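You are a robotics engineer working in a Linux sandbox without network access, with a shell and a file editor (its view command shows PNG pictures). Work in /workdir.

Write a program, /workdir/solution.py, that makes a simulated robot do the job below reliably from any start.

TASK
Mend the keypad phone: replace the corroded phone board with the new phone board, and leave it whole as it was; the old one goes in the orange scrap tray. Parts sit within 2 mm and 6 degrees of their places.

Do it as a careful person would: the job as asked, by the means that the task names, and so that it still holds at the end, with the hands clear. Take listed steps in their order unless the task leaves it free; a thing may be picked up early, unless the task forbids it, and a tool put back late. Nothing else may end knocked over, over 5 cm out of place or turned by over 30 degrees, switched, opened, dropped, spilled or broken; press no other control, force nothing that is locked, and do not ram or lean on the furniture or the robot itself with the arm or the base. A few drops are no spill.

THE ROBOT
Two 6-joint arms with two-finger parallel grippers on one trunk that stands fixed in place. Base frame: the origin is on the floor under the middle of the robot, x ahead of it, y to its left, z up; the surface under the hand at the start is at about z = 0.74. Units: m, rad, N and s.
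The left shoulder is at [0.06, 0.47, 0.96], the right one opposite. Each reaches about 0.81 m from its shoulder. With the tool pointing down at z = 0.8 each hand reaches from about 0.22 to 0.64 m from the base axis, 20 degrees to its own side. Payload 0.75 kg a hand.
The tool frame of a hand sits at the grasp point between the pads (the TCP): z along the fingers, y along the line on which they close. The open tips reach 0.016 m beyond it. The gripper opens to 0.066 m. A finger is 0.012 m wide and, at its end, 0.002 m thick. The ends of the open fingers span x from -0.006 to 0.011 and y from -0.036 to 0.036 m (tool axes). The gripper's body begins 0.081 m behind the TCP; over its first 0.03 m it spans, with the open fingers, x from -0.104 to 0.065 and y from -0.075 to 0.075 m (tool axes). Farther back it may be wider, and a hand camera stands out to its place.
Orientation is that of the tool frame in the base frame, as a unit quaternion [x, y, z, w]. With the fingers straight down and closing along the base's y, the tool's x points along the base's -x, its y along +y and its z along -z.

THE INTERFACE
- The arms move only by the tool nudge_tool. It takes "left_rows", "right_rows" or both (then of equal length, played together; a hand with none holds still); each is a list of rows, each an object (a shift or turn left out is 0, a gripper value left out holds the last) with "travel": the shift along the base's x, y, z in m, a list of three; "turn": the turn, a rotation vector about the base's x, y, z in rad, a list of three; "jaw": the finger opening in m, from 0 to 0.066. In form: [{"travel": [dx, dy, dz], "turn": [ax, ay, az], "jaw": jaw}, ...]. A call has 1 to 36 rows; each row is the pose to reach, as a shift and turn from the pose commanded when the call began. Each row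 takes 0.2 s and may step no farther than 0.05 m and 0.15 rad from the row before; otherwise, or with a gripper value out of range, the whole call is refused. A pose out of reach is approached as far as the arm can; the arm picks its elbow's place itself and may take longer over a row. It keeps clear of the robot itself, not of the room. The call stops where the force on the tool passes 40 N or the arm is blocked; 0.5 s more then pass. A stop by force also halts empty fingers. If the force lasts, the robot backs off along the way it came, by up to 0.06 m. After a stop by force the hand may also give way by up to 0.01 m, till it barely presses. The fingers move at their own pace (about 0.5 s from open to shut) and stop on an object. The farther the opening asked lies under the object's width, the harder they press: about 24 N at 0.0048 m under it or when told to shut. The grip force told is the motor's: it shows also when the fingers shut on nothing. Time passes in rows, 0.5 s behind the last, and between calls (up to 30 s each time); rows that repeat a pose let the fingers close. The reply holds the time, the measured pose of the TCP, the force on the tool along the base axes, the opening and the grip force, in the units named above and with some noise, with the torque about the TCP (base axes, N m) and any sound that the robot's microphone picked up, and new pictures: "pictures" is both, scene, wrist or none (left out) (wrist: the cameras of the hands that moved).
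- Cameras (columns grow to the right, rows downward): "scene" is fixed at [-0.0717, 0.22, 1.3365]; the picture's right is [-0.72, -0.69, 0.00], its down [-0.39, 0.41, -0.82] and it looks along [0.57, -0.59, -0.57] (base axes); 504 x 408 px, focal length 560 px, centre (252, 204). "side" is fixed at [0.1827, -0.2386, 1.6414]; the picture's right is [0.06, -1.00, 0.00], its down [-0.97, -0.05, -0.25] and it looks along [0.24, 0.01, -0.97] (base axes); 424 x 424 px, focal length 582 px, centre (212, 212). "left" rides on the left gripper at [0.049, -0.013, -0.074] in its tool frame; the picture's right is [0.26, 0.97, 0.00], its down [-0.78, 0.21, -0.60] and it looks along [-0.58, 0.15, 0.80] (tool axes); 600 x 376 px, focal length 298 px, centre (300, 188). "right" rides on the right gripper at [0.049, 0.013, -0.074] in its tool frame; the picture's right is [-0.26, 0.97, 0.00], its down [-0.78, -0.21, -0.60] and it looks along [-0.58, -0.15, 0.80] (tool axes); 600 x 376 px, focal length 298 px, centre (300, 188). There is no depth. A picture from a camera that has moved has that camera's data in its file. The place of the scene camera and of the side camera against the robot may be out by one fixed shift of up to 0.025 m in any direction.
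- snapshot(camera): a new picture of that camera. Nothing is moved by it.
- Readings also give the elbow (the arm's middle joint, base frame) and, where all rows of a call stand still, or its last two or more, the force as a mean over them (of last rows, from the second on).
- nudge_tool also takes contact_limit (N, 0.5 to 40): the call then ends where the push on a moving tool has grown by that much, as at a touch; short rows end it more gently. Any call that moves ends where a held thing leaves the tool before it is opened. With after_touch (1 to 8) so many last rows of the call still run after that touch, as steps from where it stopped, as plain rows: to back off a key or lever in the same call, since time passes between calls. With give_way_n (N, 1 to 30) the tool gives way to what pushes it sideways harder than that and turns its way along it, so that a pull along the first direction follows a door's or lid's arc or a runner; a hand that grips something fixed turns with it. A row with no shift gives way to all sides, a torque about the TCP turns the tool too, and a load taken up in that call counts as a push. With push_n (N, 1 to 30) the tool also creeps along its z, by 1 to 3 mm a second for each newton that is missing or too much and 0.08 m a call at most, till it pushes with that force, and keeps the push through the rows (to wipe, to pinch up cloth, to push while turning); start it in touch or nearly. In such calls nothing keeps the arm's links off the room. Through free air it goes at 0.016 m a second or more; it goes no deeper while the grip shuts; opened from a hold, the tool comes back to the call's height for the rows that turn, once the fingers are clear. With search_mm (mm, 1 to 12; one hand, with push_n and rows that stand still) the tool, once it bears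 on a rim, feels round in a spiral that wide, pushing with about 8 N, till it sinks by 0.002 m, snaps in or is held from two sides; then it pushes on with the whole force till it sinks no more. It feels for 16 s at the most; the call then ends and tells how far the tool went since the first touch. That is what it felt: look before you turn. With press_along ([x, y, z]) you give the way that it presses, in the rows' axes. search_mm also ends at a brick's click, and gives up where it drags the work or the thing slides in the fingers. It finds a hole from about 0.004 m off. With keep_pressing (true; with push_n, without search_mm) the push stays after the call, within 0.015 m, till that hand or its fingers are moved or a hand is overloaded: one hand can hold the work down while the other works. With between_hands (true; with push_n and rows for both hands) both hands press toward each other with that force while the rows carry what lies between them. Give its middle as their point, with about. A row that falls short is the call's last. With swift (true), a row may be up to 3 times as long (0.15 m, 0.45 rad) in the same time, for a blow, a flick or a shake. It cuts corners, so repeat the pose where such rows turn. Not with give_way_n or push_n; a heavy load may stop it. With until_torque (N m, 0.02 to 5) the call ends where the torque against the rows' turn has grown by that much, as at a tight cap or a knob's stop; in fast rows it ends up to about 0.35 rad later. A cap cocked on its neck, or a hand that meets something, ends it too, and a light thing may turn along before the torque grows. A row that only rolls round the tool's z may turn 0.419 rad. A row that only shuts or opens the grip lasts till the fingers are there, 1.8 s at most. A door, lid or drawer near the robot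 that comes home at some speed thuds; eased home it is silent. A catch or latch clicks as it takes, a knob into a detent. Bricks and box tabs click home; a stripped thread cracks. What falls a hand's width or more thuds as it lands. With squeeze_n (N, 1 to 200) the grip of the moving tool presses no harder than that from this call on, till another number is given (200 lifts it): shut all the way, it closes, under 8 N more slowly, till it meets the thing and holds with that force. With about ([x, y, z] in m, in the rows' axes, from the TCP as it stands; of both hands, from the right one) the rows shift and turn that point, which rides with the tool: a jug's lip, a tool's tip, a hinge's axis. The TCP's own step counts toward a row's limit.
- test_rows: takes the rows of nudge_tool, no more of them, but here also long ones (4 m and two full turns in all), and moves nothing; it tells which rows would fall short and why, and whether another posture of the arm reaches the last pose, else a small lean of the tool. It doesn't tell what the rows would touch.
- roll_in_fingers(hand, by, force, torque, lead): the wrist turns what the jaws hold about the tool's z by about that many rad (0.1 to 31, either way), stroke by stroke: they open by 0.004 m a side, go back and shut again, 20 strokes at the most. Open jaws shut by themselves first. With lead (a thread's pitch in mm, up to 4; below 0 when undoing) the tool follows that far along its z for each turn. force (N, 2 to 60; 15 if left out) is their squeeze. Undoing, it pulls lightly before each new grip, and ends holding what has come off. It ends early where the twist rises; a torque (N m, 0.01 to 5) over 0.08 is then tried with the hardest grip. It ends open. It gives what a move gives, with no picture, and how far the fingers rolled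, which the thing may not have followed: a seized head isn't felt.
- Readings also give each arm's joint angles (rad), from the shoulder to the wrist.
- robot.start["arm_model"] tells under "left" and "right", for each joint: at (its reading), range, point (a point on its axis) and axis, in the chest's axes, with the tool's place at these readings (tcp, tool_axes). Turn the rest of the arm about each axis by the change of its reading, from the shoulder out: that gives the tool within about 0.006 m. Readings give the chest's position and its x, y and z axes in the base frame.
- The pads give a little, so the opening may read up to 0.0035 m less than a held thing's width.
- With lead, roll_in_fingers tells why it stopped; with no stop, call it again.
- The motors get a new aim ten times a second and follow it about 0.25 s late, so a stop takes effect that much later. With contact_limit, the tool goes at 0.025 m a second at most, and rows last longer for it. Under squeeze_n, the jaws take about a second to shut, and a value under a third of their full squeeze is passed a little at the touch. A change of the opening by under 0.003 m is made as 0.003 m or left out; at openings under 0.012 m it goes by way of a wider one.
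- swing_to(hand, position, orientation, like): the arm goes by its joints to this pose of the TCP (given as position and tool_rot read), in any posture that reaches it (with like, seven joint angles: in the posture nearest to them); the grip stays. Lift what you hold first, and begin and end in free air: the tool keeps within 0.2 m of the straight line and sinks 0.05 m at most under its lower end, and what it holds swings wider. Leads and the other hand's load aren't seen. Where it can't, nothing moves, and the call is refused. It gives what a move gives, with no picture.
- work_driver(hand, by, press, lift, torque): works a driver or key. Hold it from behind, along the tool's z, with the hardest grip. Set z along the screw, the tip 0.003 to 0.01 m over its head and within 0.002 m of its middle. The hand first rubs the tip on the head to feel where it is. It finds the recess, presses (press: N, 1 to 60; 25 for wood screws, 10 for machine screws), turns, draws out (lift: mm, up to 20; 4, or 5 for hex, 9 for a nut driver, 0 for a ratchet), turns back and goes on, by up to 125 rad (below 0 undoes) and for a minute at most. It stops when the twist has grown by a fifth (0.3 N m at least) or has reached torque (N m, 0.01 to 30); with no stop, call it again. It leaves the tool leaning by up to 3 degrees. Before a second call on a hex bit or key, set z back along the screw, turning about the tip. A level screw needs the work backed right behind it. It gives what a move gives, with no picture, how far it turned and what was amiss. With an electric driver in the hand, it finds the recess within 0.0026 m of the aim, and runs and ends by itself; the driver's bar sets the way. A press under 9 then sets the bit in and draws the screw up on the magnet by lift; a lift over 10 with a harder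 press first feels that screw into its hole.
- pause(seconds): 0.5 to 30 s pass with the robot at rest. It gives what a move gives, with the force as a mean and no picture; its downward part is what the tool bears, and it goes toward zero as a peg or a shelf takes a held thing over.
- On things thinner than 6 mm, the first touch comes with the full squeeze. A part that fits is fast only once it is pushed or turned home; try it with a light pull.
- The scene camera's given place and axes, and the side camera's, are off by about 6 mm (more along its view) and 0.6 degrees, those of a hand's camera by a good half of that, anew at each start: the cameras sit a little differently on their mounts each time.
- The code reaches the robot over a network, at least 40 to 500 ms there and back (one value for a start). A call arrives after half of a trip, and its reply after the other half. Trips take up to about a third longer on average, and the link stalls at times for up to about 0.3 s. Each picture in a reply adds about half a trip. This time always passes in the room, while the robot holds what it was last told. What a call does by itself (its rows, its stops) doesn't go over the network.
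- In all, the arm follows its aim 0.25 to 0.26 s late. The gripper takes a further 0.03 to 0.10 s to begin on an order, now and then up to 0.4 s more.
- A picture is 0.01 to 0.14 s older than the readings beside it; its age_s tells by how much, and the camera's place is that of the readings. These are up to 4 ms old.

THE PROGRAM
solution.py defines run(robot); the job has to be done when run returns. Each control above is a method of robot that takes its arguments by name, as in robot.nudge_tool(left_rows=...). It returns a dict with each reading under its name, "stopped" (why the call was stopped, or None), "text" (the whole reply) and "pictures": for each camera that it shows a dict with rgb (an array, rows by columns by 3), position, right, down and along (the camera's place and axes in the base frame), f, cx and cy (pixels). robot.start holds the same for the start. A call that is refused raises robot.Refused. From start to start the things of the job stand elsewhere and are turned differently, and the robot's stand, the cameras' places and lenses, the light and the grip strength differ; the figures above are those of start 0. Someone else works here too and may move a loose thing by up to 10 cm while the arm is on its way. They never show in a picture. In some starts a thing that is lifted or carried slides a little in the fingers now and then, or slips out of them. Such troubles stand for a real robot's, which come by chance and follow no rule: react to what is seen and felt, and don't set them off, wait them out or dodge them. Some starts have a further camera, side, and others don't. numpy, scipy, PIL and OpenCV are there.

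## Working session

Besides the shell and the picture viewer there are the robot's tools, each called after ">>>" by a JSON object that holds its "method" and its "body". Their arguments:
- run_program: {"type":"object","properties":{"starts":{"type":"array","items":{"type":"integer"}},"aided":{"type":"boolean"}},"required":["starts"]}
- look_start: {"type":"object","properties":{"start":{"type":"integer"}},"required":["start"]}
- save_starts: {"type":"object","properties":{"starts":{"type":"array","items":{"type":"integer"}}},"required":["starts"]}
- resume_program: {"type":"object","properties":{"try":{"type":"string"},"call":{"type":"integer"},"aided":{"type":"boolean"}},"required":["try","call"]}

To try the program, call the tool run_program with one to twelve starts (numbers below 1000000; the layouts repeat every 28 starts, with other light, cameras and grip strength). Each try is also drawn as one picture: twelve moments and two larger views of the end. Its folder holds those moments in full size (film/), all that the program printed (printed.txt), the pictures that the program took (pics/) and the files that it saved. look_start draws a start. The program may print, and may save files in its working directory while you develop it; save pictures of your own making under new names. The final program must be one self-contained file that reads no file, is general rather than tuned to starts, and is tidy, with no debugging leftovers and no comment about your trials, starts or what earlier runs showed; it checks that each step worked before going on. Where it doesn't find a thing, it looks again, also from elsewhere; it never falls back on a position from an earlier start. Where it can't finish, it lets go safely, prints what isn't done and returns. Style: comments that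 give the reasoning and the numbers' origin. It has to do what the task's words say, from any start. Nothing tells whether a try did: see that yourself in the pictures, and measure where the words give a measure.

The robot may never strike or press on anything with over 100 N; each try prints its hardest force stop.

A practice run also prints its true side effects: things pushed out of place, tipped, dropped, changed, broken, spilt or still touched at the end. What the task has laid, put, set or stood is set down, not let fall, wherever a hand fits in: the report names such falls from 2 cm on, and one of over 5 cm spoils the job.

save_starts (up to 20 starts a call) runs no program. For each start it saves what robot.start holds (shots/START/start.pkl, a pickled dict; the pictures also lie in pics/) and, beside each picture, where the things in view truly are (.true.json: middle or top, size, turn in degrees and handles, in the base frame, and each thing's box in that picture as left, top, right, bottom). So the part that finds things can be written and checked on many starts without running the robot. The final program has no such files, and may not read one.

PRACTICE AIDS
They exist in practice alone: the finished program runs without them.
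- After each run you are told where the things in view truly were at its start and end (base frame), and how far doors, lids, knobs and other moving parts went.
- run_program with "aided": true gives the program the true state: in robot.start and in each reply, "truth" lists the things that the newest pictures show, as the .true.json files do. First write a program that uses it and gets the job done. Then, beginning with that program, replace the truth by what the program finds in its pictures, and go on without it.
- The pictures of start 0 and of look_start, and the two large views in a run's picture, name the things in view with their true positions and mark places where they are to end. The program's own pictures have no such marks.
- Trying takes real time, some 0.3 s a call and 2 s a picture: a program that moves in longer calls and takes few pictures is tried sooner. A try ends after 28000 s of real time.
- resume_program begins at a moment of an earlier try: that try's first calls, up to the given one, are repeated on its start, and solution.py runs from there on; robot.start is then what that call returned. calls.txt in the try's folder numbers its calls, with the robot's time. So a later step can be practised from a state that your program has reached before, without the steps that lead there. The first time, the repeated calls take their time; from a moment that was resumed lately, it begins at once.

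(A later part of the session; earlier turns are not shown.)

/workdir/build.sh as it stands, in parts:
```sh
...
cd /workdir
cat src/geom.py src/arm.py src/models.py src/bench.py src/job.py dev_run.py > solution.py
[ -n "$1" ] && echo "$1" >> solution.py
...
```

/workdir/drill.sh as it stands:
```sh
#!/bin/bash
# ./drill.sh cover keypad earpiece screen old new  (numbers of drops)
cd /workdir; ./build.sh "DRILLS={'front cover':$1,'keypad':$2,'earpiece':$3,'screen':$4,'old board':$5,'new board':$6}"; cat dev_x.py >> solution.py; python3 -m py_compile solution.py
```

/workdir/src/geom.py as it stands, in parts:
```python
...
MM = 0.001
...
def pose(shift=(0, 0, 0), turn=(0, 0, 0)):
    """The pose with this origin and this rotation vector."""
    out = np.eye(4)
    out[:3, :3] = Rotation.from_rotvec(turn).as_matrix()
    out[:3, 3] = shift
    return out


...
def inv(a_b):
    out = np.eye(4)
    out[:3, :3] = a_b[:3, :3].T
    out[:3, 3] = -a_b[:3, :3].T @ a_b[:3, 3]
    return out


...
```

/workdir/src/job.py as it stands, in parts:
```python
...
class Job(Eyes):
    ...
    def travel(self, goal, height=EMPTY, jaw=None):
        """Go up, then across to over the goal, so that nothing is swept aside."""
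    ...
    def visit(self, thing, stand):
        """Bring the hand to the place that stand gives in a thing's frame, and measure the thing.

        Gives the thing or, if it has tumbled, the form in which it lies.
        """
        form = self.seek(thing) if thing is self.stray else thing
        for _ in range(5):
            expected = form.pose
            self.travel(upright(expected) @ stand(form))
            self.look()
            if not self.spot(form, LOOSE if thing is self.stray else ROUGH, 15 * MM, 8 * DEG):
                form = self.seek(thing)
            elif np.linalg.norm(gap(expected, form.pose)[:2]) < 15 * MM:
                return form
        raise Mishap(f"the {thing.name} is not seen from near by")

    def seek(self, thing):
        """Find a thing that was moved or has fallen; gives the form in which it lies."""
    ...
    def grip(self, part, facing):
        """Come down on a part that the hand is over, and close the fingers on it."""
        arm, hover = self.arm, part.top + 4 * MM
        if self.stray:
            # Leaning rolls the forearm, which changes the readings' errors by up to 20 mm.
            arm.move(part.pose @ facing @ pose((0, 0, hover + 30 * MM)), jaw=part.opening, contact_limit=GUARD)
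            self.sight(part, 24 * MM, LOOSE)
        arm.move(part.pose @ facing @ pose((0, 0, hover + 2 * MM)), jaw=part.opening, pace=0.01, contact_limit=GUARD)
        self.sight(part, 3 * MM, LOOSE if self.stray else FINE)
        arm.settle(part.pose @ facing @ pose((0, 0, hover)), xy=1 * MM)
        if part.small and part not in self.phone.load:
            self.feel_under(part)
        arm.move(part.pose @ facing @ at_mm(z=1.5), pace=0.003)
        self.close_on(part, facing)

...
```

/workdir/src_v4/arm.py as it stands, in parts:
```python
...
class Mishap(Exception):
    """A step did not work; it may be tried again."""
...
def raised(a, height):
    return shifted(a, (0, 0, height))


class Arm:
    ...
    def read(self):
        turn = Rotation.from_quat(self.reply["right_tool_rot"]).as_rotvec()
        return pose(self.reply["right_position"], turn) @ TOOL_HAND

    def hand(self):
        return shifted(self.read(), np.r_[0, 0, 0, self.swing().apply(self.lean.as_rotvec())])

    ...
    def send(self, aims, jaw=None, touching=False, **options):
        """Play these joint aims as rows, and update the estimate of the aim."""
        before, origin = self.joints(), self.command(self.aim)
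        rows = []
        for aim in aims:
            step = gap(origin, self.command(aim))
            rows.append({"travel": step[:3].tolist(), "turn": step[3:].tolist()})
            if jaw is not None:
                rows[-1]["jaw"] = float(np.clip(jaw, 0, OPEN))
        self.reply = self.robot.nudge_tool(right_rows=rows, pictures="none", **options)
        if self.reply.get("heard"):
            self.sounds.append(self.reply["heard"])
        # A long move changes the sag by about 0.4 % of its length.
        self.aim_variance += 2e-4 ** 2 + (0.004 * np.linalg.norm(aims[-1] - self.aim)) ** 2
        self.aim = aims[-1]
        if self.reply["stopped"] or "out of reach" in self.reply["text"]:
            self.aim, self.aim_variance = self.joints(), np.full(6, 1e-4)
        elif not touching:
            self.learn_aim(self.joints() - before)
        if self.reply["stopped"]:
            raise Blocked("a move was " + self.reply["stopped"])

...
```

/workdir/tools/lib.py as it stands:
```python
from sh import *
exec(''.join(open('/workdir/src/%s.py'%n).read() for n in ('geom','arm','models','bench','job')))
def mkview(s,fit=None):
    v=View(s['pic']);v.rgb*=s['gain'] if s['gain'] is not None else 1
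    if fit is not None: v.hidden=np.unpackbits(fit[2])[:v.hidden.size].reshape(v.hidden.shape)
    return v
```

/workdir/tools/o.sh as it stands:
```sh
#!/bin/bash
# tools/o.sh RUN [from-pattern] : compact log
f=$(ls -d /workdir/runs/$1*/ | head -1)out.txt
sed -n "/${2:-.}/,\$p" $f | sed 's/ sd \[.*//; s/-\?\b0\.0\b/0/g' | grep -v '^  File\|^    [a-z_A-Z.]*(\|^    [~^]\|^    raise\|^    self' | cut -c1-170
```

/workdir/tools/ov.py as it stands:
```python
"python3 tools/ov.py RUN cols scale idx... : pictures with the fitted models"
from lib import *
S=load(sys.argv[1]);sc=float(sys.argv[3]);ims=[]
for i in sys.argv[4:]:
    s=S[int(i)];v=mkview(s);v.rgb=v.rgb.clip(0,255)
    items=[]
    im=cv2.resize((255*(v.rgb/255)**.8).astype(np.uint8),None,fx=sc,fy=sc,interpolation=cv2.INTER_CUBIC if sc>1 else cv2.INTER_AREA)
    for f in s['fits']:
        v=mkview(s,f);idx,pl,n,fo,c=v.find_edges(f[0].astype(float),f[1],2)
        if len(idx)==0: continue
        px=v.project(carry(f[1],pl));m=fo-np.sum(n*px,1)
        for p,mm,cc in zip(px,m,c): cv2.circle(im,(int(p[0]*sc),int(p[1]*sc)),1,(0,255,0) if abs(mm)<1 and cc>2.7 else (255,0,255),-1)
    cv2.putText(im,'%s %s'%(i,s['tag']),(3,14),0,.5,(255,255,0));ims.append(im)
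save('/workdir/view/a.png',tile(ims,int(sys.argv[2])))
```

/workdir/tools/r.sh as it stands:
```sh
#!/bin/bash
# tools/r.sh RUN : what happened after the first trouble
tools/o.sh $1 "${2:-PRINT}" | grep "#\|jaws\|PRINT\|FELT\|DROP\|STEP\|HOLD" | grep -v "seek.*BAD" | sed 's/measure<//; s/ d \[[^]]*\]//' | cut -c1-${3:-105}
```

```bash
cd /workdir && python3 - <<'E'
p='src/arm.py';s=open(p).read()
s=s.replace('''        self.reply = self.robot.nudge_tool(right_rows=rows, pictures="none", **options)
''','''        try:
            self.reply = self.robot.nudge_tool(right_rows=rows, pictures="none", **options)
        except self.robot.Refused as refusal:
            raise Mishap(f"a move was refused: {refusal}") from refusal
''')
open(p,'w').write(s)
p='src/job.py';s=open(p).read()
s=s.replace('''        form = self.seek(thing) if thing is self.stray else thing
        for _ in range(5):
''','''        form = self.seek(thing) if thing is self.stray else thing
        if not isinstance(thing, Part):
            thing.pose = raised(thing.pose, self.table - thing.pose[2, 3])
        for _ in range(5):
''')
s=s.replace('''        arm, hover = self.arm, part.top + 4 * MM
        if self.stray:
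            # Leaning rolls the forearm, which changes the readings' errors by up to 20 mm.
''','''        arm, hover = self.arm, part.top + 4 * MM
        turned = (inv(arm.hand()) @ part.pose @ facing)[1, 1] < 0.5
        if turned:
            self.travel(part.pose @ facing)
        if self.stray or turned:
            # Leaning rolls the forearm, which changes the readings' errors by up to 20 mm.
''')
open(p,'w').write(s)
E
./drill.sh 1 1 0 1 4 3
```

```text
(no output)
```

>>> {"method": "run_program", "body": {"starts": [25,27,20,26]}}

```text
start 25: the program ran to its end; ended at 1711 s after 1027 calls; force stops 0; side effects: kp holder is still touched; picture: runs/042_start25/film.png
truly, at the start (base frame, m): new phone board middle [0.429, -0.147, 0.755], turned -93.0 degrees; small phone screen middle [0.467, -0.245, 0.782], turned -90.0 degrees; black keypad middle [0.418, -0.245, 0.783], turned -90.0 degrees; red front cover middle [0.445, -0.245, 0.78], turned -90.0 degrees; scrap top [0.445, -0.05, 0.744], turned -90.0 degrees; woofer middle [0.315, 0.105, 0.756], turned -90.0 degrees; woofer middle [0.405, 0.105, 0.756], turned -90.0 degrees; orange scrap tray middle [0.445, -0.05, 0.751], turned -90.0 degrees; tweeter middle [0.49, 0.105, 0.752], turned -90.0 degrees; blue board rest middle [0.428, -0.147, 0.746], turned -93.0 degrees; grey front panel middle [0.405, 0.197, 0.748], turned -90.0 degrees; grey parts rest middle [0.43, -0.35, 0.746], turned -90.0 degrees; phone holder middle [0.445, -0.245, 0.762], turned -90.0 degrees; green parts rest middle [0.43, -0.425, 0.746], turned -90.0 degrees; brown speaker cabinet middle [0.405, 0.3, 0.771], turned -90.0 degrees; phone leaflet middle [0.62, -0.25, 0.887], turned -89.0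 degrees
truly, at the end (base frame, m): new phone board middle [0.457, -0.111, 0.743], turned -91.0 degrees; small phone screen middle [0.459, -0.349, 0.754], turned -90.0 degrees; earpiece middle [0.332, -0.283, 0.742], turned -90.0 degrees; black keypad middle [0.382, -0.349, 0.756], turned -90.0 degrees; red front cover middle [0.422, -0.424, 0.758], turned -90.0 degrees; corroded phone board middle [0.486, -0.182, 0.753], turned -91.0 degrees; scrap top [0.445, -0.05, 0.744], turned -90.0 degrees; phone holder middle [0.448, -0.244, 0.762], turned -90.0 degrees; blue board rest middle [0.429, -0.146, 0.746], turned -93.0 degrees; phone leaflet middle [0.62, -0.25, 0.887], turned -89.0 degrees; orange scrap tray middle [0.445, -0.05, 0.751], turned -90.0 degrees; grey parts rest middle [0.43, -0.35, 0.746], turned -90.0 degrees; green parts rest middle [0.43, -0.425, 0.746], turned -90.0 degrees; woofer middle [0.315, 0.105, 0.756], turned -90.0 degrees; brown speaker cabinet middle [0.405, 0.3, 0.771], turned -90.0 degrees; grey front panel middle [0.405, 0.197, 0.748], turned -90.0 degrees
FAILED old board 3
fro0:50 key1:157 scr0:47 old1:77 old1:69 old3:129
calls 1027 pics 164 917s

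start 27: the program ran to its end; ended at 1218 s after 669 calls; force stops 0; side effects: none; picture: runs/042_start27/film.png
truly, at the start (base frame, m): new phone board middle [0.489, -0.145, 0.755], turned -85.0 degrees; small phone screen middle [0.517, -0.245, 0.782], turned -90.0 degrees; black keypad middle [0.468, -0.245, 0.783], turned -90.0 degrees; red front cover middle [0.495, -0.245, 0.78], turned -90.0 degrees; scrap top [0.487, -0.043, 0.744], turned -95.0 degrees; woofer middle [0.365, 0.105, 0.756], turned -90.0 degrees; woofer middle [0.455, 0.105, 0.756], turned -90.0 degrees; orange scrap tray middle [0.487, -0.043, 0.751], turned -95.0 degrees; tweeter middle [0.54, 0.105, 0.752], turned -90.0 degrees; grey front panel middle [0.455, 0.197, 0.748], turned -90.0 degrees; blue board rest middle [0.488, -0.145, 0.746], turned -85.0 degrees; grey parts rest middle [0.48, -0.35, 0.746], turned -90.0 degrees; green parts rest middle [0.48, -0.425, 0.746], turned -90.0 degrees; phone holder middle [0.495, -0.245, 0.762], turned -90.0 degrees; brown speaker cabinet middle [0.455, 0.3, 0.771], turned -90.0 degrees; phone leaflet middle [0.683, -0.213, 0.887], turned -89.0 degrees
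truly, at the end (base frame, m): new phone board middle [0.49, -0.135, 0.753], turned -90.0 degrees; small phone screen middle [0.505, -0.352, 0.754], turned -90.0 degrees; earpiece middle [0.385, -0.291, 0.742], turned -91.0 degrees; black keypad middle [0.432, -0.351, 0.756], turned -90.0 degrees; red front cover middle [0.471, -0.425, 0.758], turned -90.0 degrees; corroded phone board middle [0.505, -0.169, 0.744], turned -92.0 degrees; scrap top [0.487, -0.042, 0.744], turned -94.0 degrees; phone leaflet middle [0.683, -0.213, 0.887], turned -89.0 degrees; phone holder middle [0.495, -0.246, 0.762], turned -90.0 degrees; grey parts rest middle [0.48, -0.351, 0.746], turned -90.0 degrees; blue board rest middle [0.481, -0.12, 0.746], turned -68.0 degrees; green parts rest middle [0.48, -0.425, 0.746], turned -90.0 degrees; orange scrap tray middle [0.487, -0.042, 0.751], turned -94.0 degrees; woofer middle [0.365, 0.105, 0.756], turned -90.0 degrees; brown speaker cabinet middle [0.455, 0.3, 0.771], turned -90.0 degrees; grey front panel middle [0.455, 0.197, 0.748], turned -90.0 degrees
FAILED old board 0
fro0:62 key0:40 scr0:49
calls 669 pics 170 787s

start 20: the program ran to its end; ended at 923 s after 713 calls; force stops 0; side effects: kp holder is still touched; picture: runs/042_start20/film.png
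truly, at the start (base frame, m): new phone board middle [0.378, -0.145, 0.755], turned -77.0 degrees; small phone screen middle [0.467, -0.245, 0.782], turned -90.0 degrees; black keypad middle [0.418, -0.245, 0.783], turned -90.0 degrees; red front cover middle [0.445, -0.245, 0.78], turned -90.0 degrees; scrap top [0.445, -0.05, 0.744], turned -90.0 degrees; woofer middle [0.315, 0.105, 0.756], turned -90.0 degrees; woofer middle [0.405, 0.105, 0.756], turned -90.0 degrees; orange scrap tray middle [0.445, -0.05, 0.751], turned -90.0 degrees; blue board rest middle [0.377, -0.145, 0.746], turned -77.0 degrees; tweeter middle [0.49, 0.105, 0.752], turned -90.0 degrees; grey front panel middle [0.405, 0.197, 0.748], turned -90.0 degrees; phone holder middle [0.445, -0.245, 0.762], turned -90.0 degrees; green parts rest middle [0.43, -0.425, 0.746], turned -90.0 degrees; grey parts rest middle [0.43, -0.35, 0.746], turned -90.0 degrees; brown speaker cabinet middle [0.405, 0.3, 0.771], turned -90.0 degrees; phone leaflet middle [0.628, -0.27, 0.887], turned -88.0 degrees
truly, at the end (base frame, m): new phone board middle [0.416, -0.173, 0.743], turned -87.0 degrees; small phone screen middle [0.454, -0.349, 0.754], turned -90.0 degrees; black keypad middle [0.381, -0.35, 0.756], turned -90.0 degrees; red front cover middle [0.428, -0.424, 0.758], turned -90.0 degrees; corroded phone board middle [0.445, -0.051, 0.747], turned -90.0 degrees; scrap top [0.445, -0.05, 0.744], turned -90.0 degrees; blue board rest middle [0.378, -0.136, 0.746], turned -83.0 degrees; phone holder middle [0.445, -0.245, 0.762], turned -90.0 degrees; orange scrap tray middle [0.445, -0.05, 0.751], turned -90.0 degrees; grey parts rest middle [0.43, -0.35, 0.746], turned -90.0 degrees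; phone leaflet middle [0.628, -0.27, 0.887], turned -88.0 degrees; green parts rest middle [0.43, -0.425, 0.746], turned -90.0 degrees; woofer middle [0.405, 0.105, 0.756], turned -90.0 degrees; woofer middle [0.315, 0.105, 0.756], turned -90.0 degrees; brown speaker cabinet middle [0.405, 0.3, 0.771], turned -90.0 degrees; tweeter middle [0.49, 0.105, 0.752], turned -90.0 degrees
FAILED new board 1
fro0:49 key0:38 scr0:45 old0:35 old0:26 old0:25 old0:43 new0:52
calls 713 pics 128 555s

start 26: the program ran to its end; ended at 333 s after 240 calls; force stops 0; side effects: none; picture: runs/042_start26/film.png
truly, at the start (base frame, m): new phone board middle [0.471, -0.147, 0.755], turned -102.0 degrees; small phone screen middle [0.467, -0.245, 0.782], turned -90.0 degrees; black keypad middle [0.418, -0.245, 0.783], turned -90.0 degrees; red front cover middle [0.445, -0.245, 0.78], turned -90.0 degrees; scrap top [0.445, -0.05, 0.744], turned -90.0 degrees; woofer middle [0.315, 0.105, 0.756], turned -90.0 degrees; woofer middle [0.405, 0.105, 0.756], turned -90.0 degrees; orange scrap tray middle [0.445, -0.05, 0.751], turned -90.0 degrees; tweeter middle [0.49, 0.105, 0.752], turned -90.0 degrees; grey parts rest middle [0.43, -0.35, 0.746], turned -90.0 degrees; green parts rest middle [0.43, -0.425, 0.746], turned -90.0 degrees; blue board rest middle [0.47, -0.147, 0.746], turned -102.0 degrees; grey front panel middle [0.405, 0.197, 0.748], turned -90.0 degrees; phone holder middle [0.445, -0.245, 0.762], turned -90.0 degrees; phone leaflet middle [0.629, -0.235, 0.887], turned -92.0 degrees; brown speaker cabinet middle [0.405, 0.3, 0.771], turned -90.0 degrees
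truly, at the end (base frame, m): new phone board middle [0.471, -0.147, 0.755], turned -102.0 degrees; small phone screen middle [0.459, -0.311, 0.749], turned 103.0 degrees; earpiece middle [0.334, -0.283, 0.742], turned -90.0 degrees; black keypad middle [0.382, -0.352, 0.756], turned -90.0 degrees; red front cover middle [0.417, -0.425, 0.758], turned -89.0 degrees; corroded phone board middle [0.445, -0.245, 0.779], turned -90.0 degrees; scrap top [0.445, -0.05, 0.744], turned -90.0 degrees; grey parts rest middle [0.43, -0.351, 0.746], turned -90.0 degrees; green parts rest middle [0.43, -0.425, 0.746], turned -90.0 degrees; phone holder middle [0.445, -0.245, 0.762], turned -90.0 degrees; phone leaflet middle [0.629, -0.235, 0.887], turned -92.0 degrees; blue board rest middle [0.47, -0.147, 0.746], turned -102.0 degrees; woofer middle [0.315, 0.105, 0.756], turned -90.0 degrees; brown speaker cabinet middle [0.405, 0.3, 0.771], turned -90.0 degrees; grey front panel middle [0.405, 0.197, 0.748], turned -90.0 degrees; woofer middle [0.405, 0.105, 0.756], turned -90.0 degrees
FAILED screen 0
fro0:40 key0:40
calls 240 pics 46 199s
```

```bash
cd /workdir && tools/r.sh 042_start26 "DRILL screen" 150 | head -50
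```

```text
DROP screen 0.06370808081725034
PRINT a move was dropped for practice
PRINT c192 the screen has slipped out of the fingers
    jaws c193 [0.1 -0.4 0.3|-0.1 0 -0.3] w 4.0 g 0.1 b -0.4
PRINT c198 the hand does not reach its goal
    jaws c200 [0 0 0.1|0 0 0] w 65.9 g 0.1 b -0.1
PRINT c205 the hand does not reach its goal
    jaws c207 [0 0.1 0.1|0 0 0] w 65.9 g 0 b -0.2
PRINT c212 the hand does not reach its goal
    jaws c214 [0.2 0 0.2|0 0 0] w 65.9 g 0 b -0.5
PRINT c219 the hand does not reach its goal
    jaws c221 [0 0 0.2|0 0 0] w 65.9 g 0.1 b 0
PRINT c226 the hand does not reach its goal
    jaws c228 [0.2 0.1 0.2|0 -0.1 0] w 65.9 g 0.1 b -0.6
PRINT c233 the hand does not reach its goal
    jaws c235 [0.1 0 0.2|0 0 0] w 65.9 g 0 b -0.4
PRINT c240 the hand does not reach its goal
PRINT c240 calls 240 pics 46 199s
```

```bash
cd /workdir && tools/r.sh 042_start27 "DRILL old" 150 | head -70
```

```text
DROP old board 0.03643081668423732
PRINT a move was dropped for practice
PRINT c347 the old board has slipped out of the fingers
    jaws c348 [0.1 -0.4 -0.1|-0.1 -0.1 -0.5] w 4.0 g 0.1 b -0.1
  #60 c365 spot<seek_around old board 152 0.78  hand [104.0 -36.8 123.4|23.5 -12.3 -9.3]
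  HOLD old board 1 [] -3.7/0.7/-2.4/-4.9 [2.6 65.0 4.7|-17.2 2.2 3.3]
  #61 c371 spot<visit old board 136 0.72  hand [20.7 -17.6 59.5|14.6 12.7 -89.7]
  #61 c371 spot<in_tray scrap tray 0 0.00 BAD hand [44.0 -126.6 75.6|-0.2 0 -81.1]
  #62 c373 sight<grip old board 120 0.69  hand [24.1 0 40.9|1.1 1.7 -88.5]
  #63 c375 sight<grip old board 109 0.66  hand [26.7 -0.3 10.6|-2.8 -2.1 -89.9]
  #64 c395 sight<close_on old board 15 0.10 BAD hand [29.5 1.8 7.4|0 0.1 -89.2]
PRINT c395 the old board is not seen under the fingers
    jaws c397 [0.1 0.1 0.1|0.1 -0.1 -0.1] w 53.0 g 0.1 b -1.1
  #68 c408 spot<seek_around old board 139 0.77  hand [31.5 -11.1 130.4|3.1 0.2 -84.2]
  HOLD old board 1 [] -2.1/-1.4/-1.6/-2.7 [2.9 73.2 0.5|-1.8 1.9 -3.3]
  #69 c411 spot<visit old board 141 0.74  hand [22.5 -1.5 66.7|-1.2 -1.5 89.2]
  #69 c411 spot<in_tray scrap tray 0 0.00 BAD hand [43.8 -121.7 73.6|0.2 0.4 91.9]
  #70 c413 sight<grip old board 122 0.71  hand [27.1 1.9 42.1|-0.2 0.7 90.1]
  #71 c415 sight<grip old board 111 0.67  hand [26.1 -0.6 13.0|-0.8 1.4 89.7]
  #72 c421 sight<close_on old board 104 0.64 BAD hand [25.1 -1.4 2.9|0 -0.4 89.7]
PRINT c421 the old board is not seen under the fingers
    jaws c423 [0 0 0.1|0 0 0] w 53.0 g 0 b 0.7
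  #83 c449 spot<seek_around old board 120 0.85  hand [113.5 -55.9 132.0|-2.8 -11.5 89.4]
  HOLD old board 1 [] -1.8/-0.2/-2.2/-2.1 [3.5 74.9 1.7|-1.1 2.2 -3.0]
  #84 c452 spot<visit old board 142 0.74  hand [22.5 -1.0 69.7|-1.5 -0.9 89.3]
  #84 c452 spot<in_tray scrap tray 0 0.00 BAD hand [45.5 -121.0 76.6|0.5 0.5 92.2]
  #85 c454 sight<grip old board 119 0.68  hand [27.4 -1.1 40.7|0.3 0 89.9]
  #86 c456 sight<grip old board 108 0.65 BAD hand [23.9 -3.7 9.7|0.3 1.6 89.9]
PRINT c456 the old board is not seen under the fingers
    jaws c458 [-0.1 -0.1 0|0 0 0] w 53.0 g 0 b 0.3
  #90 c469 spot<seek_around old board 140 0.77  hand [17.2 -4.2 131.3|-1.1 -2.2 90.7]
  HOLD old board 1 [] -2.0/-1.3/-2.4/-2.7 [4.9 73.7 0.6|-0.3 2.2 -2.9]
  #91 c472 spot<visit old board 142 0.74  hand [23.7 -0.5 69.2|-2.0 -0.9 89.7]
  #91 c472 spot<in_tray scrap tray 0 0.00 BAD hand [46.2 -120.7 76.3|0.1 0.3 92.7]
  #92 c474 sight<grip old board 120 0.68  hand [28.7 0.6 41.4|0.2 -0.6 89.9]
  #93 c476 sight<grip old board 108 0.65 BAD hand [25.8 -0.2 11.5|-0.2 0.8 89.5]
PRINT c476 the old board is not seen under the fingers
    jaws c478 [0.2 0.1 0.3|0 -0.2 0] w 53.0 g 0 b -0.6
  #104 c504 spot<seek_around old board 124 0.81  hand [116.5 -50.6 131.6|-3.2 -11.9 89.8]
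  HOLD old board 1 [] -1.8/-0.3/-2.3/-2.0 [3.8 74.7 1.8|-0.8 2.1 -3.1]
  #105 c507 spot<visit old board 144 0.75  hand [21.7 -1.2 69.9|-1.8 -1.0 89.3]
  #105 c507 spot<in_tray scrap tray 0 0.00 BAD hand [44.7 -121.3 76.8|0.2 0.3 92.4]
  #106 c509 sight<grip old board 120 0.69  hand [27.5 -0.1 42.1|0.3 -0.4 90.1]
  #107 c511 sight<grip old board 108 0.65 BAD hand [25.8 -1.6 12.0|0.1 0.9 89.7]
PRINT c511 the old board is not seen under the fingers
    jaws c513 [0.3 0.1 0.3|0.1 -0.1 0] w 53.1 g 0 b -0.8
  #118 c539 spot<seek_around old board 121 0.84  hand [113.5 -53.7 133.5|-3.6 -11.4 89.3]
  HOLD old board 1 [] -2.1/-0.2/-1.9/-1.9 [3.7 75.0 1.8|-0.4 2.3 -3.1]
  #119 c542 spot<visit old board 142 0.74  hand [21.5 -0.3 68.5|-1.8 -0.9 89.4]
  #119 c542 spot<in_tray scrap tray 0 0.00 BAD hand [44.5 -120.2 75.4|0.2 0.5 92.4]
  #120 c544 sight<grip old board 123 0.69  hand [28.8 -0.2 41.8|0.1 0 90.1]
  #121 c546 sight<grip old board 110 0.67  hand [26.5 -1.8 11.3|-1.6 2.2 89.9]
  #122 c554 sight<close_on old board 97 0.60 BAD hand [26.4 -0.9 3.2|0.2 -0.5 90.1]
PRINT c554 the old board is not seen under the fingers
    jaws c556 [0.1 0 0.2|0 0 -0.1] w 53.0 g 0 b -0.5
  #126 c568 spot<seek_around old board 148 0.76  hand [23.8 3.0 130.0|-1.9 -1.4 90.9]
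  HOLD old board 0 [] -1.3/-1.4/-2.5/-2.3 [5.6 74.5 0.6|0.7 2.0 -3.0]
  #127 c574 spot<visit old board 85 0.63 BAD hand [-7.3 -0.4 72.5|-0.9 -4.8 -0.8]
  #129 c579 spot<seek_around old board 146 0.81  hand [31.8 -76.6 123.3|2.6 -2.2 -0.8]
  HOLD old board 2 [] -2.5/-1.8/-1.3/-2.6 [5.3 73.4 0.9|-2.3 2.3 -2.2]
  #130 c582 spot<visit old board 40 0.65 BAD hand [-39.4 -3.2 72.0|-2.5 -2.1 0.2]
  #139 c601 spot<seek_around old board 113 0.79  hand [55.3 -100.8 127.4|3.6 -2.4 -0.8]
  HOLD old board 2 [] -2.5/-1.7/-1.4/-3.0 [4.9 72.6 0.3|-2.9 2.3 -1.9]
  #140 c604 spot<visit old board 42 0.62 BAD hand [-34.5 -7.2 79.1|0.3 -0.8 -0.4]
  #149 c625 spot<seek_around old board 114 0.81  hand [58.7 -99.6 128.4|2.8 -3.0 -0.4]
  HOLD old board 2 [] -2.6/-2.4/-1.5/-3.1 [4.6 72.9 0.1|-1.9 2.8 -1.9]
  #150 c628 spot<visit old board 42 0.62 BAD hand [-33.7 -4.7 82.2|-0.6 -0.4 -0.1]
  #159 c647 spot<seek_around old board 123 0.85  hand [62.0 -96.2 129.5|2.3 -3.0 0]
  HOLD old board 2 [] -2.6/-2.4/-1.6/-3.1 [4.6 73.0 -0.3|-1.3 2.7 -2.1]
  #160 c650 spot<visit old board 38 0.61 BAD hand [-36.1 -4.5 79.4|-0.3 0.1 -0.4]
```

```bash
cd /workdir/tools && python3 ov.py 042_start27 3 1 60 63 64 69 72 130; cd ..; tools/o.sh 042_start26 "DROP screen" | head -30
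```

```text
DROP screen 0.06370808081725034
   !! 191 None dropped for practice
PRINT a move was dropped for practice
PRINT c192 the screen has slipped out of the fingers
    jaws c193 [0.1 -0.4 0.3|-0.1 0 -0.3] w 4.0 g 0.1 b -0.4
    move c194 travel<recover<drill [0 0 14.1|0 0 0] err [0.2 -1.0 1.5|0 -0.6 -0.2] b -1.3 w 4.0
    move c195 travel<recover<drill [-0.2 1.0 -1.5|0.3 0.6 0.2] err [2.3 -1.6 2.0|-0.2 -0.3 -0.5] b -0.6 w 4.0
    move c196 travel<seek_around<seek [0 0 58.0|0 0 0] err [0.9 0.5 0.5|0.2 0 -0.2] b -1.1 w 4.0
    move c197 travel<seek_around<seek [-0.9 -0.5 -0.5|-0.1 0.3 0.2] err [0.6 -0.4 1.1|-0.2 -0.2 -0.1] b 0.2 w 65.9
  #39 c198 measure<spot<seek_around screen 128 0.67 BAD d [-70.9 0.6 6.2|0.8 -7.3 -0.9] hand [89.6 0.1 113.0|-1.1 7.1 0.1]
  #39 c198 measure<spot<seek_around screen 113 0.68 BAD d [-77.3 1.2 -7.8|-6.5 2.6 2.7] hand [74.5 -21.5 127.5|6.3 -2.8 -3.5]
  #39 c198 measure<spot<seek_around screen 96 0.51 BAD d [13.4 110.7 0|-4.5 4.8 0.2] hand [-17.2 -119.8 80.2|4.4 -4.9 -1.0]
PRINT c198 the hand does not reach its goal
    jaws c200 [0 0 0.1|0 0 0] w 65.9 g 0.1 b -0.1
    move c201 travel<recover<drill [0 0 -41.2|0.2 0 0] err [-0.5 -1.0 -0.9|0 -0.2 0.1] b 0.6 w 65.9
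    move c202 travel<recover<drill [0.5 1.0 -19.1|0 0.2 -0.1] err [0 -1.2 -0.4|-0.2 0.2 0] b 0.9 w 65.9
    move c203 travel<seek_around<seek [0 0 60.4|0 0 0] err [-0.7 0.3 0.8|0.2 0.1 0.2] b -1.6 w 65.9
    move c204 travel<seek_around<seek [0.7 -0.3 -0.8|0 -0.3 -0.2] err [0 0.4 -0.1|0.2 0 -0.3] b 0 w 65.9
  #40 c205 measure<spot<seek_around screen 120 0.73 BAD d [-81.1 2.1 -1.0|-2.8 5.4 1.0] hand [71.5 -13.3 136.3|3.0 -5.5 -2.1]
  #40 c205 measure<spot<seek_around screen 119 0.72 BAD d [-77.6 1.4 -7.5|-5.6 2.4 2.5] hand [74.9 -20.6 125.9|5.8 -2.4 -3.6]
  #40 c205 measure<spot<seek_around screen 91 0.48 BAD d [13.2 109.8 0.9|-3.4 3.5 0.2] hand [-15.6 -118.1 80.8|3.6 -3.5 -1.3]
PRINT c205 the hand does not reach its goal
    jaws c207 [0 0.1 0.1|0 0 0] w 65.9 g 0 b -0.2
    move c208 travel<recover<drill [0 0 -39.9|-0.2 0 0] err [-0.2 -0.5 -0.6|-0.1 0.3 0.3] b 0.8 w 65.9
    move c209 travel<recover<drill [0.2 0.5 -19.4|0.1 -0.3 -0.3] err [0 0.2 -0.2|0.1 0.1 0.1] b 0.8 w 65.9
    move c210 travel<seek_around<seek [0 0 60.2|0 0 0] err [1.2 -0.3 -0.1|-0.1 0.1 -0.1] b -1.7 w 65.9
    move c211 travel<seek_around<seek [-1.2 0.3 0.1|0.1 -0.2 0.1] err [0.8 0 1.0|-0.1 0 -0.1] b 0 w 65.9
  #41 c212 measure<spot<seek_around screen 123 0.75 BAD d [-80.8 1.9 -1.0|-2.8 5.1 1.0] hand [72.7 -12.9 137.0|2.8 -5.1 -2.2]
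  #41 c212 measure<spot<seek_around screen 120 0.73 BAD d [-77.6 1.3 -8.0|-5.7 2.4 2.4] hand [75.8 -20.3 127.4|5.6 -2.4 -3.6]
  #41 c212 measure<spot<seek_around screen 105 0.56 BAD d [13.1 110.7 -0.3|-5.0 4.3 0.2] hand [-16.1 -121.3 79.6|5.0 -4.3 -1.4]
```

View /workdir/view/a.png

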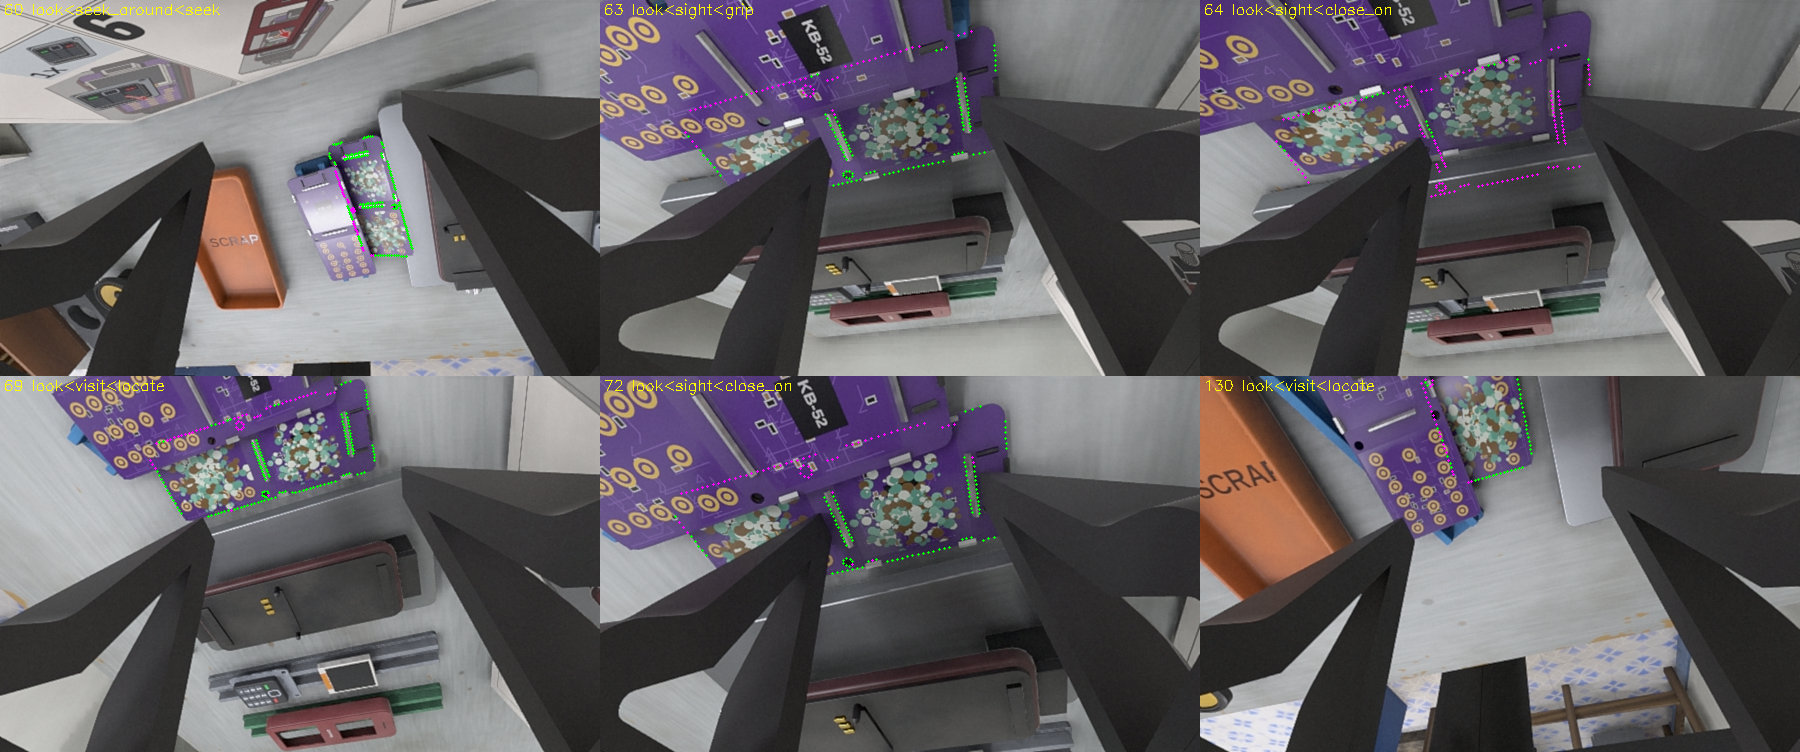

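```bash
cd /workdir && tools/r.sh 042_start20 "DRILL new board 1" 130 | head -60
```

```text
DROP new board 0.09632887045822579
PRINT a move was dropped for practice
PRINT c574 the new board has slipped out of the fingers
    jaws c575 [0.1 0.1 0|0.1 0 0] w 3.8 g 0.1 b -0.1
  #97 c582 spot<seek_around new board 322 0.99  hand [15.3 -47.9 119.1|4.8 -5.0 -0.5]
  HOLD new board 0 [] 2.9/10.6/6.7/-1.1 [-54.9 71.7 10.1|-5.0 5.1 12.2]
  #98 c585 spot<visit new board 266 0.99  hand [-6.5 -4.4 62.1|4.4 -5.1 0.2]
  #99 c587 sight<grip new board 260 0.95  hand [-0.4 -0.8 40.1|-0.6 -0.4 -0.4]
  #100 c589 sight<grip new board 251 0.92  hand [-1.4 0.1 11.0|0 0.6 0]
PRINT c591 the hand bears on something
    jaws c593 [0.1 0.1 0.1|0.1 -0.1 -0.1] w 51.8 g 0 b 2.5
  #101 c598 spot<seek_around new board 268 1.00  hand [-8.9 -9.3 120.9|4.2 -5.2 -1.1]
  HOLD new board 1 [0] 1.8/9.6/5.5/-2.1 [-55.1 72.4 8.6|-4.4 5.0 12.2]
  #102 c604 spot<visit new board 325 1.00  hand [18.5 -2.3 63.3|6.4 -1.0 -89.8]
  #103 c606 sight<grip new board 287 0.98  hand [25.5 0.1 41.6|-0.1 -0.7 -90.0]
  #104 c608 sight<grip new board 221 0.91  hand [25.5 1.3 11.9|-0.7 -0.2 -89.5]
  #105 c613 sight<close_on new board 182 0.81  hand [26.5 -0.2 3.1|-0.6 -0.1 -89.9]
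    jaws c614 [0.2 0.2 0.1|0 0 0] w 45.8 g 22.3 b -0.7
  #106 c617 check_hold<look<remove new board 186 0.91  hand [26.8 -0.4 2.8|-0.5 -0.3 -89.9]
  #107 c620 check_hold<look<visit new board 187 0.92  hand [26.8 -0.5 2.7|-0.6 -0.3 -90.0]
  #107 c620 spot<visit blue rest 29 0.88  hand [29.9 -58.0 60.5|0.9 1.7 -89.8]
PRINT c623 the hand bears on something
PRINT c626 a move was stopped in row 5 (right hand): the held thing left the tool; the commanded pose
PRINT c627 the new board has slipped out of the fingers
    jaws c628 [-0.1 0.1 0|0.1 0.1 0] w 3.8 g 0 b -0.3
  #108 c633 spot<seek_around new board 261 1.00  hand [13.4 -55.5 109.7|18.3 13.4 -81.0]
  HOLD new board 1 [] -5.5/10.9/-5.2/-1.8 [-59.3 63.3 8.6|-20.5 1.1 4.1]
  #109 c636 spot<visit new board 321 0.99  hand [23.3 -19.5 58.7|17.9 15.4 -88.9]
  #110 c638 sight<grip new board 297 0.98  hand [28.9 -1.0 46.0|0.7 -1.8 -91.0]
  #111 c640 sight<grip new board 228 0.92  hand [24.2 -0.2 12.8|-0.4 0.3 -89.7]
  #112 c647 sight<close_on new board 193 0.87  hand [26.4 0.6 2.4|0.3 0.3 -89.9]
  #113 c656 sight<close_on new board 161 0.72  hand [26.6 -1.3 2.5|0.3 0 -91.1]
  #114 c659 sight<close_on new board 172 0.77  hand [26.0 0.3 3.3|0.3 -0.4 -90.3]
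    jaws c660 [-0.2 0.1 0.4|0.1 0.1 0] w 0.7 g 12.7 b -0.4
PRINT c660 the fingers did not close on the new board
    jaws c662 [0.1 -0.2 0.5|-0.2 0.1 -0.1] w 3.5 g 0 b -0.5
  #115 c667 spot<seek_around new board 257 1.00  hand [0 -6.8 128.0|-1.7 -2.9 -88.4]
  HOLD new board 3 [1] -2.8/9.2/-1.9/1.9 [-39.3 76.0 1.1|2.8 1.4 3.6]
  #116 c673 spot<visit new board 316 0.96  hand [43.9 4.5 68.9|-1.0 -0.6 0]
  #117 c675 sight<grip new board 308 0.93  hand [48.2 0.2 38.0|-0.2 0.4 0.2]
  #118 c677 sight<grip new board 304 0.92  hand [48.4 1.0 11.4|0.1 0.2 0.2]
PRINT c679 the hand bears on something
    jaws c681 [0.3 0 0.1|0 0 0] w 49.7 g 0 b -0.4
  #119 c686 spot<seek_around new board 324 0.98  hand [50.5 0.7 128.9|-1.4 -0.8 -0.9]
  HOLD new board 2 [1, 3] -2.7/11.2/-2.0/1.7 [-38.1 74.0 1.3|1.8 1.3 4.0]
  #120 c689 spot<visit new board 176 0.99  hand [-40.4 0.5 68.6|-0.9 -0.5 0.9]
  #121 c691 sight<grip new board 183 0.99  hand [-40.4 -0.2 36.8|-0.3 0.8 0.5]
  #122 c693 sight<grip new board 185 0.96  hand [-40.9 -0.2 11.8|0 0.4 0.3]
PRINT c693 the hand bears on something
    jaws c695 [0.1 0.1 0|0 -0.1 0] w 49.7 g 0.3 b 0.8
  #124 c702 spot<seek_around new board 268 0.93  hand [-0.5 -74.5 126.7|0.2 0.2 -1.2]
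  HOLD new board 0 [1, 3, 2] -2.4/9.8/-1.8/2.8 [-37.5 75.2 2.0|0 0.8 3.8]
  #125 c705 spot<visit new board 268 1.00  hand [-1.8 2.0 67.8|-1.5 -0.3 0.3]
  #126 c707 sight<grip new board 261 0.96  hand [-1.9 0.4 36.7|0.4 0.8 0.1]
  #127 c709 sight<grip new board 258 0.94  hand [0.2 1.1 11.5|0.3 0 0.1]
PRINT c713 the hand bears on something
PRINT c713 calls 713 pics 128 555s
```

```bash
cd /workdir && tools/r.sh 042_start25 "DRILL old board 0" 130 | grep -v in_tray | head -120
```

```text
DROP old board 0.05565724119358434
PRINT a move was dropped for practice
PRINT c480 the old board has slipped out of the fingers
    jaws c481 [0.2 0.1 0|0 -0.1 0] w 4.1 g 0.2 b -0.5
  #82 c486 spot<seek_around old board 114 0.90  hand [2.2 55.0 121.0|-0.5 -1.9 8.1]
  HOLD old board 1 [] -8.4/3.7/-2.8/-10.6 [3.3 50.1 9.8|0.7 2.1 -8.4]
  #83 c492 spot<visit old board 175 0.93  hand [23.2 2.2 55.7|-2.1 2.2 90.3]
  #84 c494 sight<grip old board 164 0.94  hand [27.1 -0.1 39.9|0.3 0.3 89.5]
  #85 c496 sight<grip old board 147 0.89  hand [26.7 -2.1 11.5|0.2 0.8 89.9]
  #86 c512 sight<close_on old board 137 0.84  hand [26.6 0.7 2.8|0.2 -0.3 89.9]
    jaws c513 [0.4 0.3 0.1|0.1 -0.2 0] w 45.6 g 19.9 b 1.2
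PRINT c514 a move was stopped in row 5 (right hand): the held thing left the tool; the commanded pose
PRINT c515 the old board has slipped out of the fingers
    jaws c516 [0.1 0 0|0 -0.2 0] w 3.4 g 0.1 b 0.2
  #87 c521 spot<seek_around old board 148 0.84  hand [11.7 -1.5 124.7|2.4 3.1 80.9]
  HOLD old board 1 [] -2.5/5.6/-2.4/-0.4 [25.7 58.9 5.9|0.6 -3.5 0.3]
  #88 c524 spot<visit old board 179 0.92  hand [24.8 -24.8 55.0|17.8 -17.4 89.7]
  #89 c526 sight<grip old board 133 0.77  hand [22.1 1.7 38.8|0.6 -0.4 90.5]
  #90 c528 sight<grip old board 120 0.73  hand [26.5 -1.4 11.1|0.5 0.5 90.1]
  #91 c543 sight<close_on old board 117 0.71  hand [25.4 -0.7 3.1|-0.2 0.3 89.8]
  #92 c552 sight<close_on old board 117 0.72  hand [26.7 0.6 3.2|-0.1 -0.4 89.8]
    jaws c553 [-0.8 0 0|-0.2 0.1 0.1] w 45.6 g 19.5 b 0.9
  #93 c556 check_hold<look<drill old board 93 0.74  hand [27.0 0.8 2.8|0 -0.1 90.0]
  #93 c556 check_hold<look<drill old board 95 0.75  hand [27.0 0.8 2.7|0 0.1 90.1]
DROP old board 0.011881281018404405
PRINT a move was dropped for practice
PRINT c562 the old board has slipped out of the fingers
    jaws c563 [0 0 -0.1|0 0 0] w 4.1 g 0.2 b 0
  #94 c568 spot<seek_around old board 167 0.94  hand [30.5 75.8 80.2|-7.1 7.4 92.4]
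  HOLD old board 1 [] 1.8/8.0/2.2/1.9 [1.3 7.3 40.4|9.4 0 -2.3]
  #95 c571 spot<visit old board 173 0.97  hand [27.3 3.6 28.7|-7.3 7.4 89.7]
  #96 c573 sight<grip old board 167 0.94  hand [26.3 0.4 43.1|-1.0 -0.2 89.9]
  #97 c575 sight<grip old board 147 0.89  hand [26.4 1.1 11.6|0.1 0.4 89.7]
  #98 c591 sight<close_on old board 143 0.88  hand [26.5 0.1 3.1|-1.0 -0.1 90.2]
    jaws c592 [-9.8 6.0 -0.1|-0.1 1.0 2.0] w 0.3 g 33.4 b 3.2
PRINT c592 the fingers did not close on the old board
    jaws c594 [0.2 0.1 0.3|0 0 -0.5] w 3.1 g 0.1 b 0.6
  #99 c599 spot<seek_around old board 189 0.97  hand [-1.0 2.1 86.5|-3.1 -2.5 88.4]
  HOLD old board 0 [1] 6.7/6.4/9.3/3.4 [11.6 11.4 40.5|0.7 3.9 1.2]
  #100 c605 spot<visit old board 132 0.94  hand [-3.8 -0.9 27.7|-1.4 -4.2 0]
  #101 c607 sight<grip old board 137 0.98  hand [-0.8 0 38.1|0.3 0.2 0.5]
  #102 c609 sight<grip old board 143 1.00  hand [-0.8 0.7 10.6|1.2 0.4 -0.1]
  #103 c626 sight<close_on old board 125 0.87  hand [-1.0 0.2 -0.3|-0.1 0 -0.1]
    jaws c627 [-0.1 -0.1 0.1|0 0 0] w 42.2 g 22.5 b 0.1
  #104 c630 check_hold<look<drill old board 105 0.85  hand [-0.7 0 -0.5|-0.3 0 0.1]
DROP old board 0.06849289828540335
PRINT a move was dropped for practice
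PRINT c635 the old board has slipped out of the fingers
    jaws c636 [-0.3 0.4 -0.2|0.1 0.1 -0.1] w 4.1 g 0.1 b 0.3
  #105 c641 spot<seek_around old board 98 0.83  hand [1.8 70.5 113.1|-6.7 -1.7 -0.1]
  HOLD old board 1 [] -0.4/8.2/1.1/1.0 [7.1 64.2 10.1|7.0 1.9 -0.2]
  #106 c647 spot<visit old board 183 0.94  hand [23.1 5.1 57.5|-6.4 6.7 89.5]
  #107 c649 sight<grip old board 170 0.97  hand [27.2 -2.2 40.0|-0.4 -0.1 89.9]
  #108 c651 sight<grip old board 147 0.90  hand [28.6 2.9 12.0|0 0 89.8]
  #109 c664 sight<close_on old board 139 0.85  hand [26.9 -0.6 2.9|-0.2 0.3 -89.9]
    jaws c665 [0.4 0.2 0.4|0 0 0] w 44.9 g 17.4 b 1.4
PRINT c666 a move was stopped in row 4 (right hand): the held thing left the tool; the commanded pose
PRINT c667 the old board has slipped out of the fingers
    jaws c668 [-0.6 -0.3 0|0.1 0.2 0.1] w 4.1 g 0 b -0.4
  #110 c673 spot<seek_around old board 182 0.95  hand [18.6 14.0 116.6|-6.1 6.9 89.2]
  HOLD old board 1 [] 0.5/6.6/0.7/1.2 [13.8 65.8 12.5|8.7 0 1.0]
  #111 c676 spot<visit old board 179 0.95  hand [26.3 8.3 56.8|-6.3 -6.1 -90.1]
  #112 c678 sight<grip old board 172 0.97  hand [27.7 -2.3 42.2|0.4 -0.3 -90.1]
  #113 c680 sight<grip old board 154 0.93  hand [25.9 0.9 12.9|0.2 0.3 -90.2]
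  #114 c697 sight<close_on old board 142 0.87  hand [26.4 -0.2 3.6|-0.2 -0.7 -90.1]
  #115 c711 sight<close_on old board 138 0.85  hand [27.3 -0.2 3.3|0.2 -0.7 -89.9]
    jaws c712 [0 0.2 0.7|0 0 0] w 0 g 3.0 b -0.4
PRINT c712 the fingers did not close on the old board
    jaws c714 [-0.1 0.1 0.4|-0.2 0.2 0] w 4.1 g 0.1 b -0.3
  #116 c719 spot<seek_around old board 181 0.95  hand [1.4 5.2 117.9|-1.8 -0.9 -90.5]
  HOLD old board 3 [1] 1.5/5.7/1.9/3.0 [37.0 64.6 9.7|1.8 0 1.4]
  #117 c725 spot<visit old board 166 0.86  hand [47.1 1.3 60.9|0.5 -10.6 0.7]
  #118 c727 sight<grip old board 166 0.86  hand [41.9 0.8 40.4|0.7 -10.1 -0.1]
  #119 c729 sight<grip old board 159 0.82  hand [48.4 1.2 13.5|0.3 -10.2 0]
PRINT c739 the hand bears on something
    jaws c741 [-0.1 -0.1 0.1|0 0 0] w 49.0 g 0.1 b 0.3
  #120 c746 spot<seek_around old board 172 0.89  hand [96.8 -51.9 119.8|-0.2 -1.1 -4.3]
  HOLD old board 0 [1, 3] 4.4/6.0/5.2/3.3 [-21.5 107.0 11.7|0.1 1.4 5.6]
  #121 c749 spot<visit old board 131 0.96  hand [-3.4 1.2 57.8|-0.7 -1.0 0.4]
  #122 c751 sight<grip old board 143 1.00  hand [1.8 -1.4 37.9|1.0 1.0 0.2]
  #123 c753 sight<grip old board 139 0.98  hand [-1.6 0.1 10.5|0.2 0.4 0]
  #124 c759 sight<close_on old board 130 0.90  hand [0.1 -0.1 0|0.1 -0.4 -0.2]
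    jaws c760 [0 0.3 0|0.2 -0.1 -0.1] w 42.2 g 19.2 b 0.4
  #125 c763 check_hold<look<drill old board 115 0.91  hand [0.2 -0.1 0|0.4 -0.3 0]
DROP old board 0.1339663573080787
PRINT a move was dropped for practice
PRINT c768 the old board has slipped out of the fingers
    jaws c769 [0.5 -0.4 -0.1|-0.1 -0.1 0] w 4.1 g 0.2 b -0.1
  #127 c776 spot<seek_around old board 141 0.92  hand [14.9 14.7 118.7|-0.6 -1.3 1.0]
  HOLD old board 1 [] 1.4/5.6/3.0/1.3 [35.1 62.8 9.7|0.6 1.4 -0.9]
  #128 c782 spot<visit old board 184 0.98  hand [25.6 3.6 58.3|-0.2 0.5 89.8]
  #129 c784 sight<grip old board 173 0.99  hand [27.9 1.4 41.9|0.3 -0.1 89.9]
  #130 c786 sight<grip old board 156 0.94  hand [25.3 -1.9 12.3|0.1 0.5 89.8]
  #131 c803 sight<close_on old board 147 0.90  hand [26.8 0.4 3.8|-0.4 -1.0 90.0]
  #132 c817 sight<close_on old board 149 0.91  hand [26.0 -0.1 3.6|-0.4 -0.8 90.0]
  #133 c831 sight<close_on old board 153 0.93  hand [26.4 0.1 3.5|-0.4 -1.0 90.0]
  #134 c845 sight<close_on old board 153 0.93  hand [26.5 0.1 3.5|-0.5 -0.9 89.9]
PRINT c852 the hand bears on something
    jaws c854 [0.1 0.1 0.1|0 0 0] w 53.4 g 0.3 b 0.9
  #135 c859 spot<seek_around old board 190 0.98  hand [24.7 3.6 119.4|-0.9 1.6 90.0]
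  HOLD old board 2 [1] 1.4/5.7/2.0/1.5 [35.5 63.2 9.6|1.8 0 -0.6]
  #136 c865 spot<visit old board 69 0.96  hand [-38.3 0.3 59.8|0.8 -1.4 -0.5]
  #137 c867 sight<grip old board 70 0.89  hand [-37.5 1.3 39.5|-1.2 -0.5 0.2]
  #138 c869 sight<grip old board 59 0.75  hand [-39.5 1.1 10.3|-1.9 0.4 0.2]
PRINT c878 the hand bears on something
    jaws c880 [0 0 0.1|0 0 0] w 49.3 g 0.1 b 2.6
  #140 c887 spot<seek_around old board 178 0.98  hand [1.6 -78.3 116.1|2.3 -0.7 -0.7]
  HOLD old board 0 [1, 2] 2.9/6.8/3.3/3.7 [35.4 63.8 10.1|-2.2 0.7 -0.4]
  #141 c890 spot<visit old board 114 0.81  hand [-1.6 -1.2 56.0|-1.4 -0.8 0.4]
  #142 c892 sight<grip old board 117 0.82  hand [0.3 -0.9 35.6|0.5 0.6 0]
  #143 c894 sight<grip old board 118 0.83  hand [-0.9 1.2 9.3|0.3 0.6 -0.1]
PRINT c900 the hand bears on something
    jaws c902 [0.1 0 0.2|0 -0.1 0] w 52.0 g 0.2 b -0.4
  #144 c907 spot<seek_around old board 129 0.96  hand [-3.7 1.4 120.4|0.2 -1.5 0.1]
  HOLD old board 3 [1, 2, 0] 1.8/5.2/3.0/1.9 [34.8 63.1 8.2|0.2 1.8 -0.4]
  #145 c910 spot<visit old board 165 0.85  hand [45.7 -1.6 59.0|0.9 -10.6 0.3]
  #146 c912 sight<grip old board 163 0.84  hand [41.0 -1.2 39.0|0.4 -10.0 0.3]
  #147 c914 sight<grip old board 144 0.74  hand [48.6 -1.1 12.1|-0.1 -10.3 -0.1]
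PRINT c918 the hand bears on something
    jaws c920 [0 0.1 0.1|0 0 0] w 48.6 g 0.1 b -0.3
```

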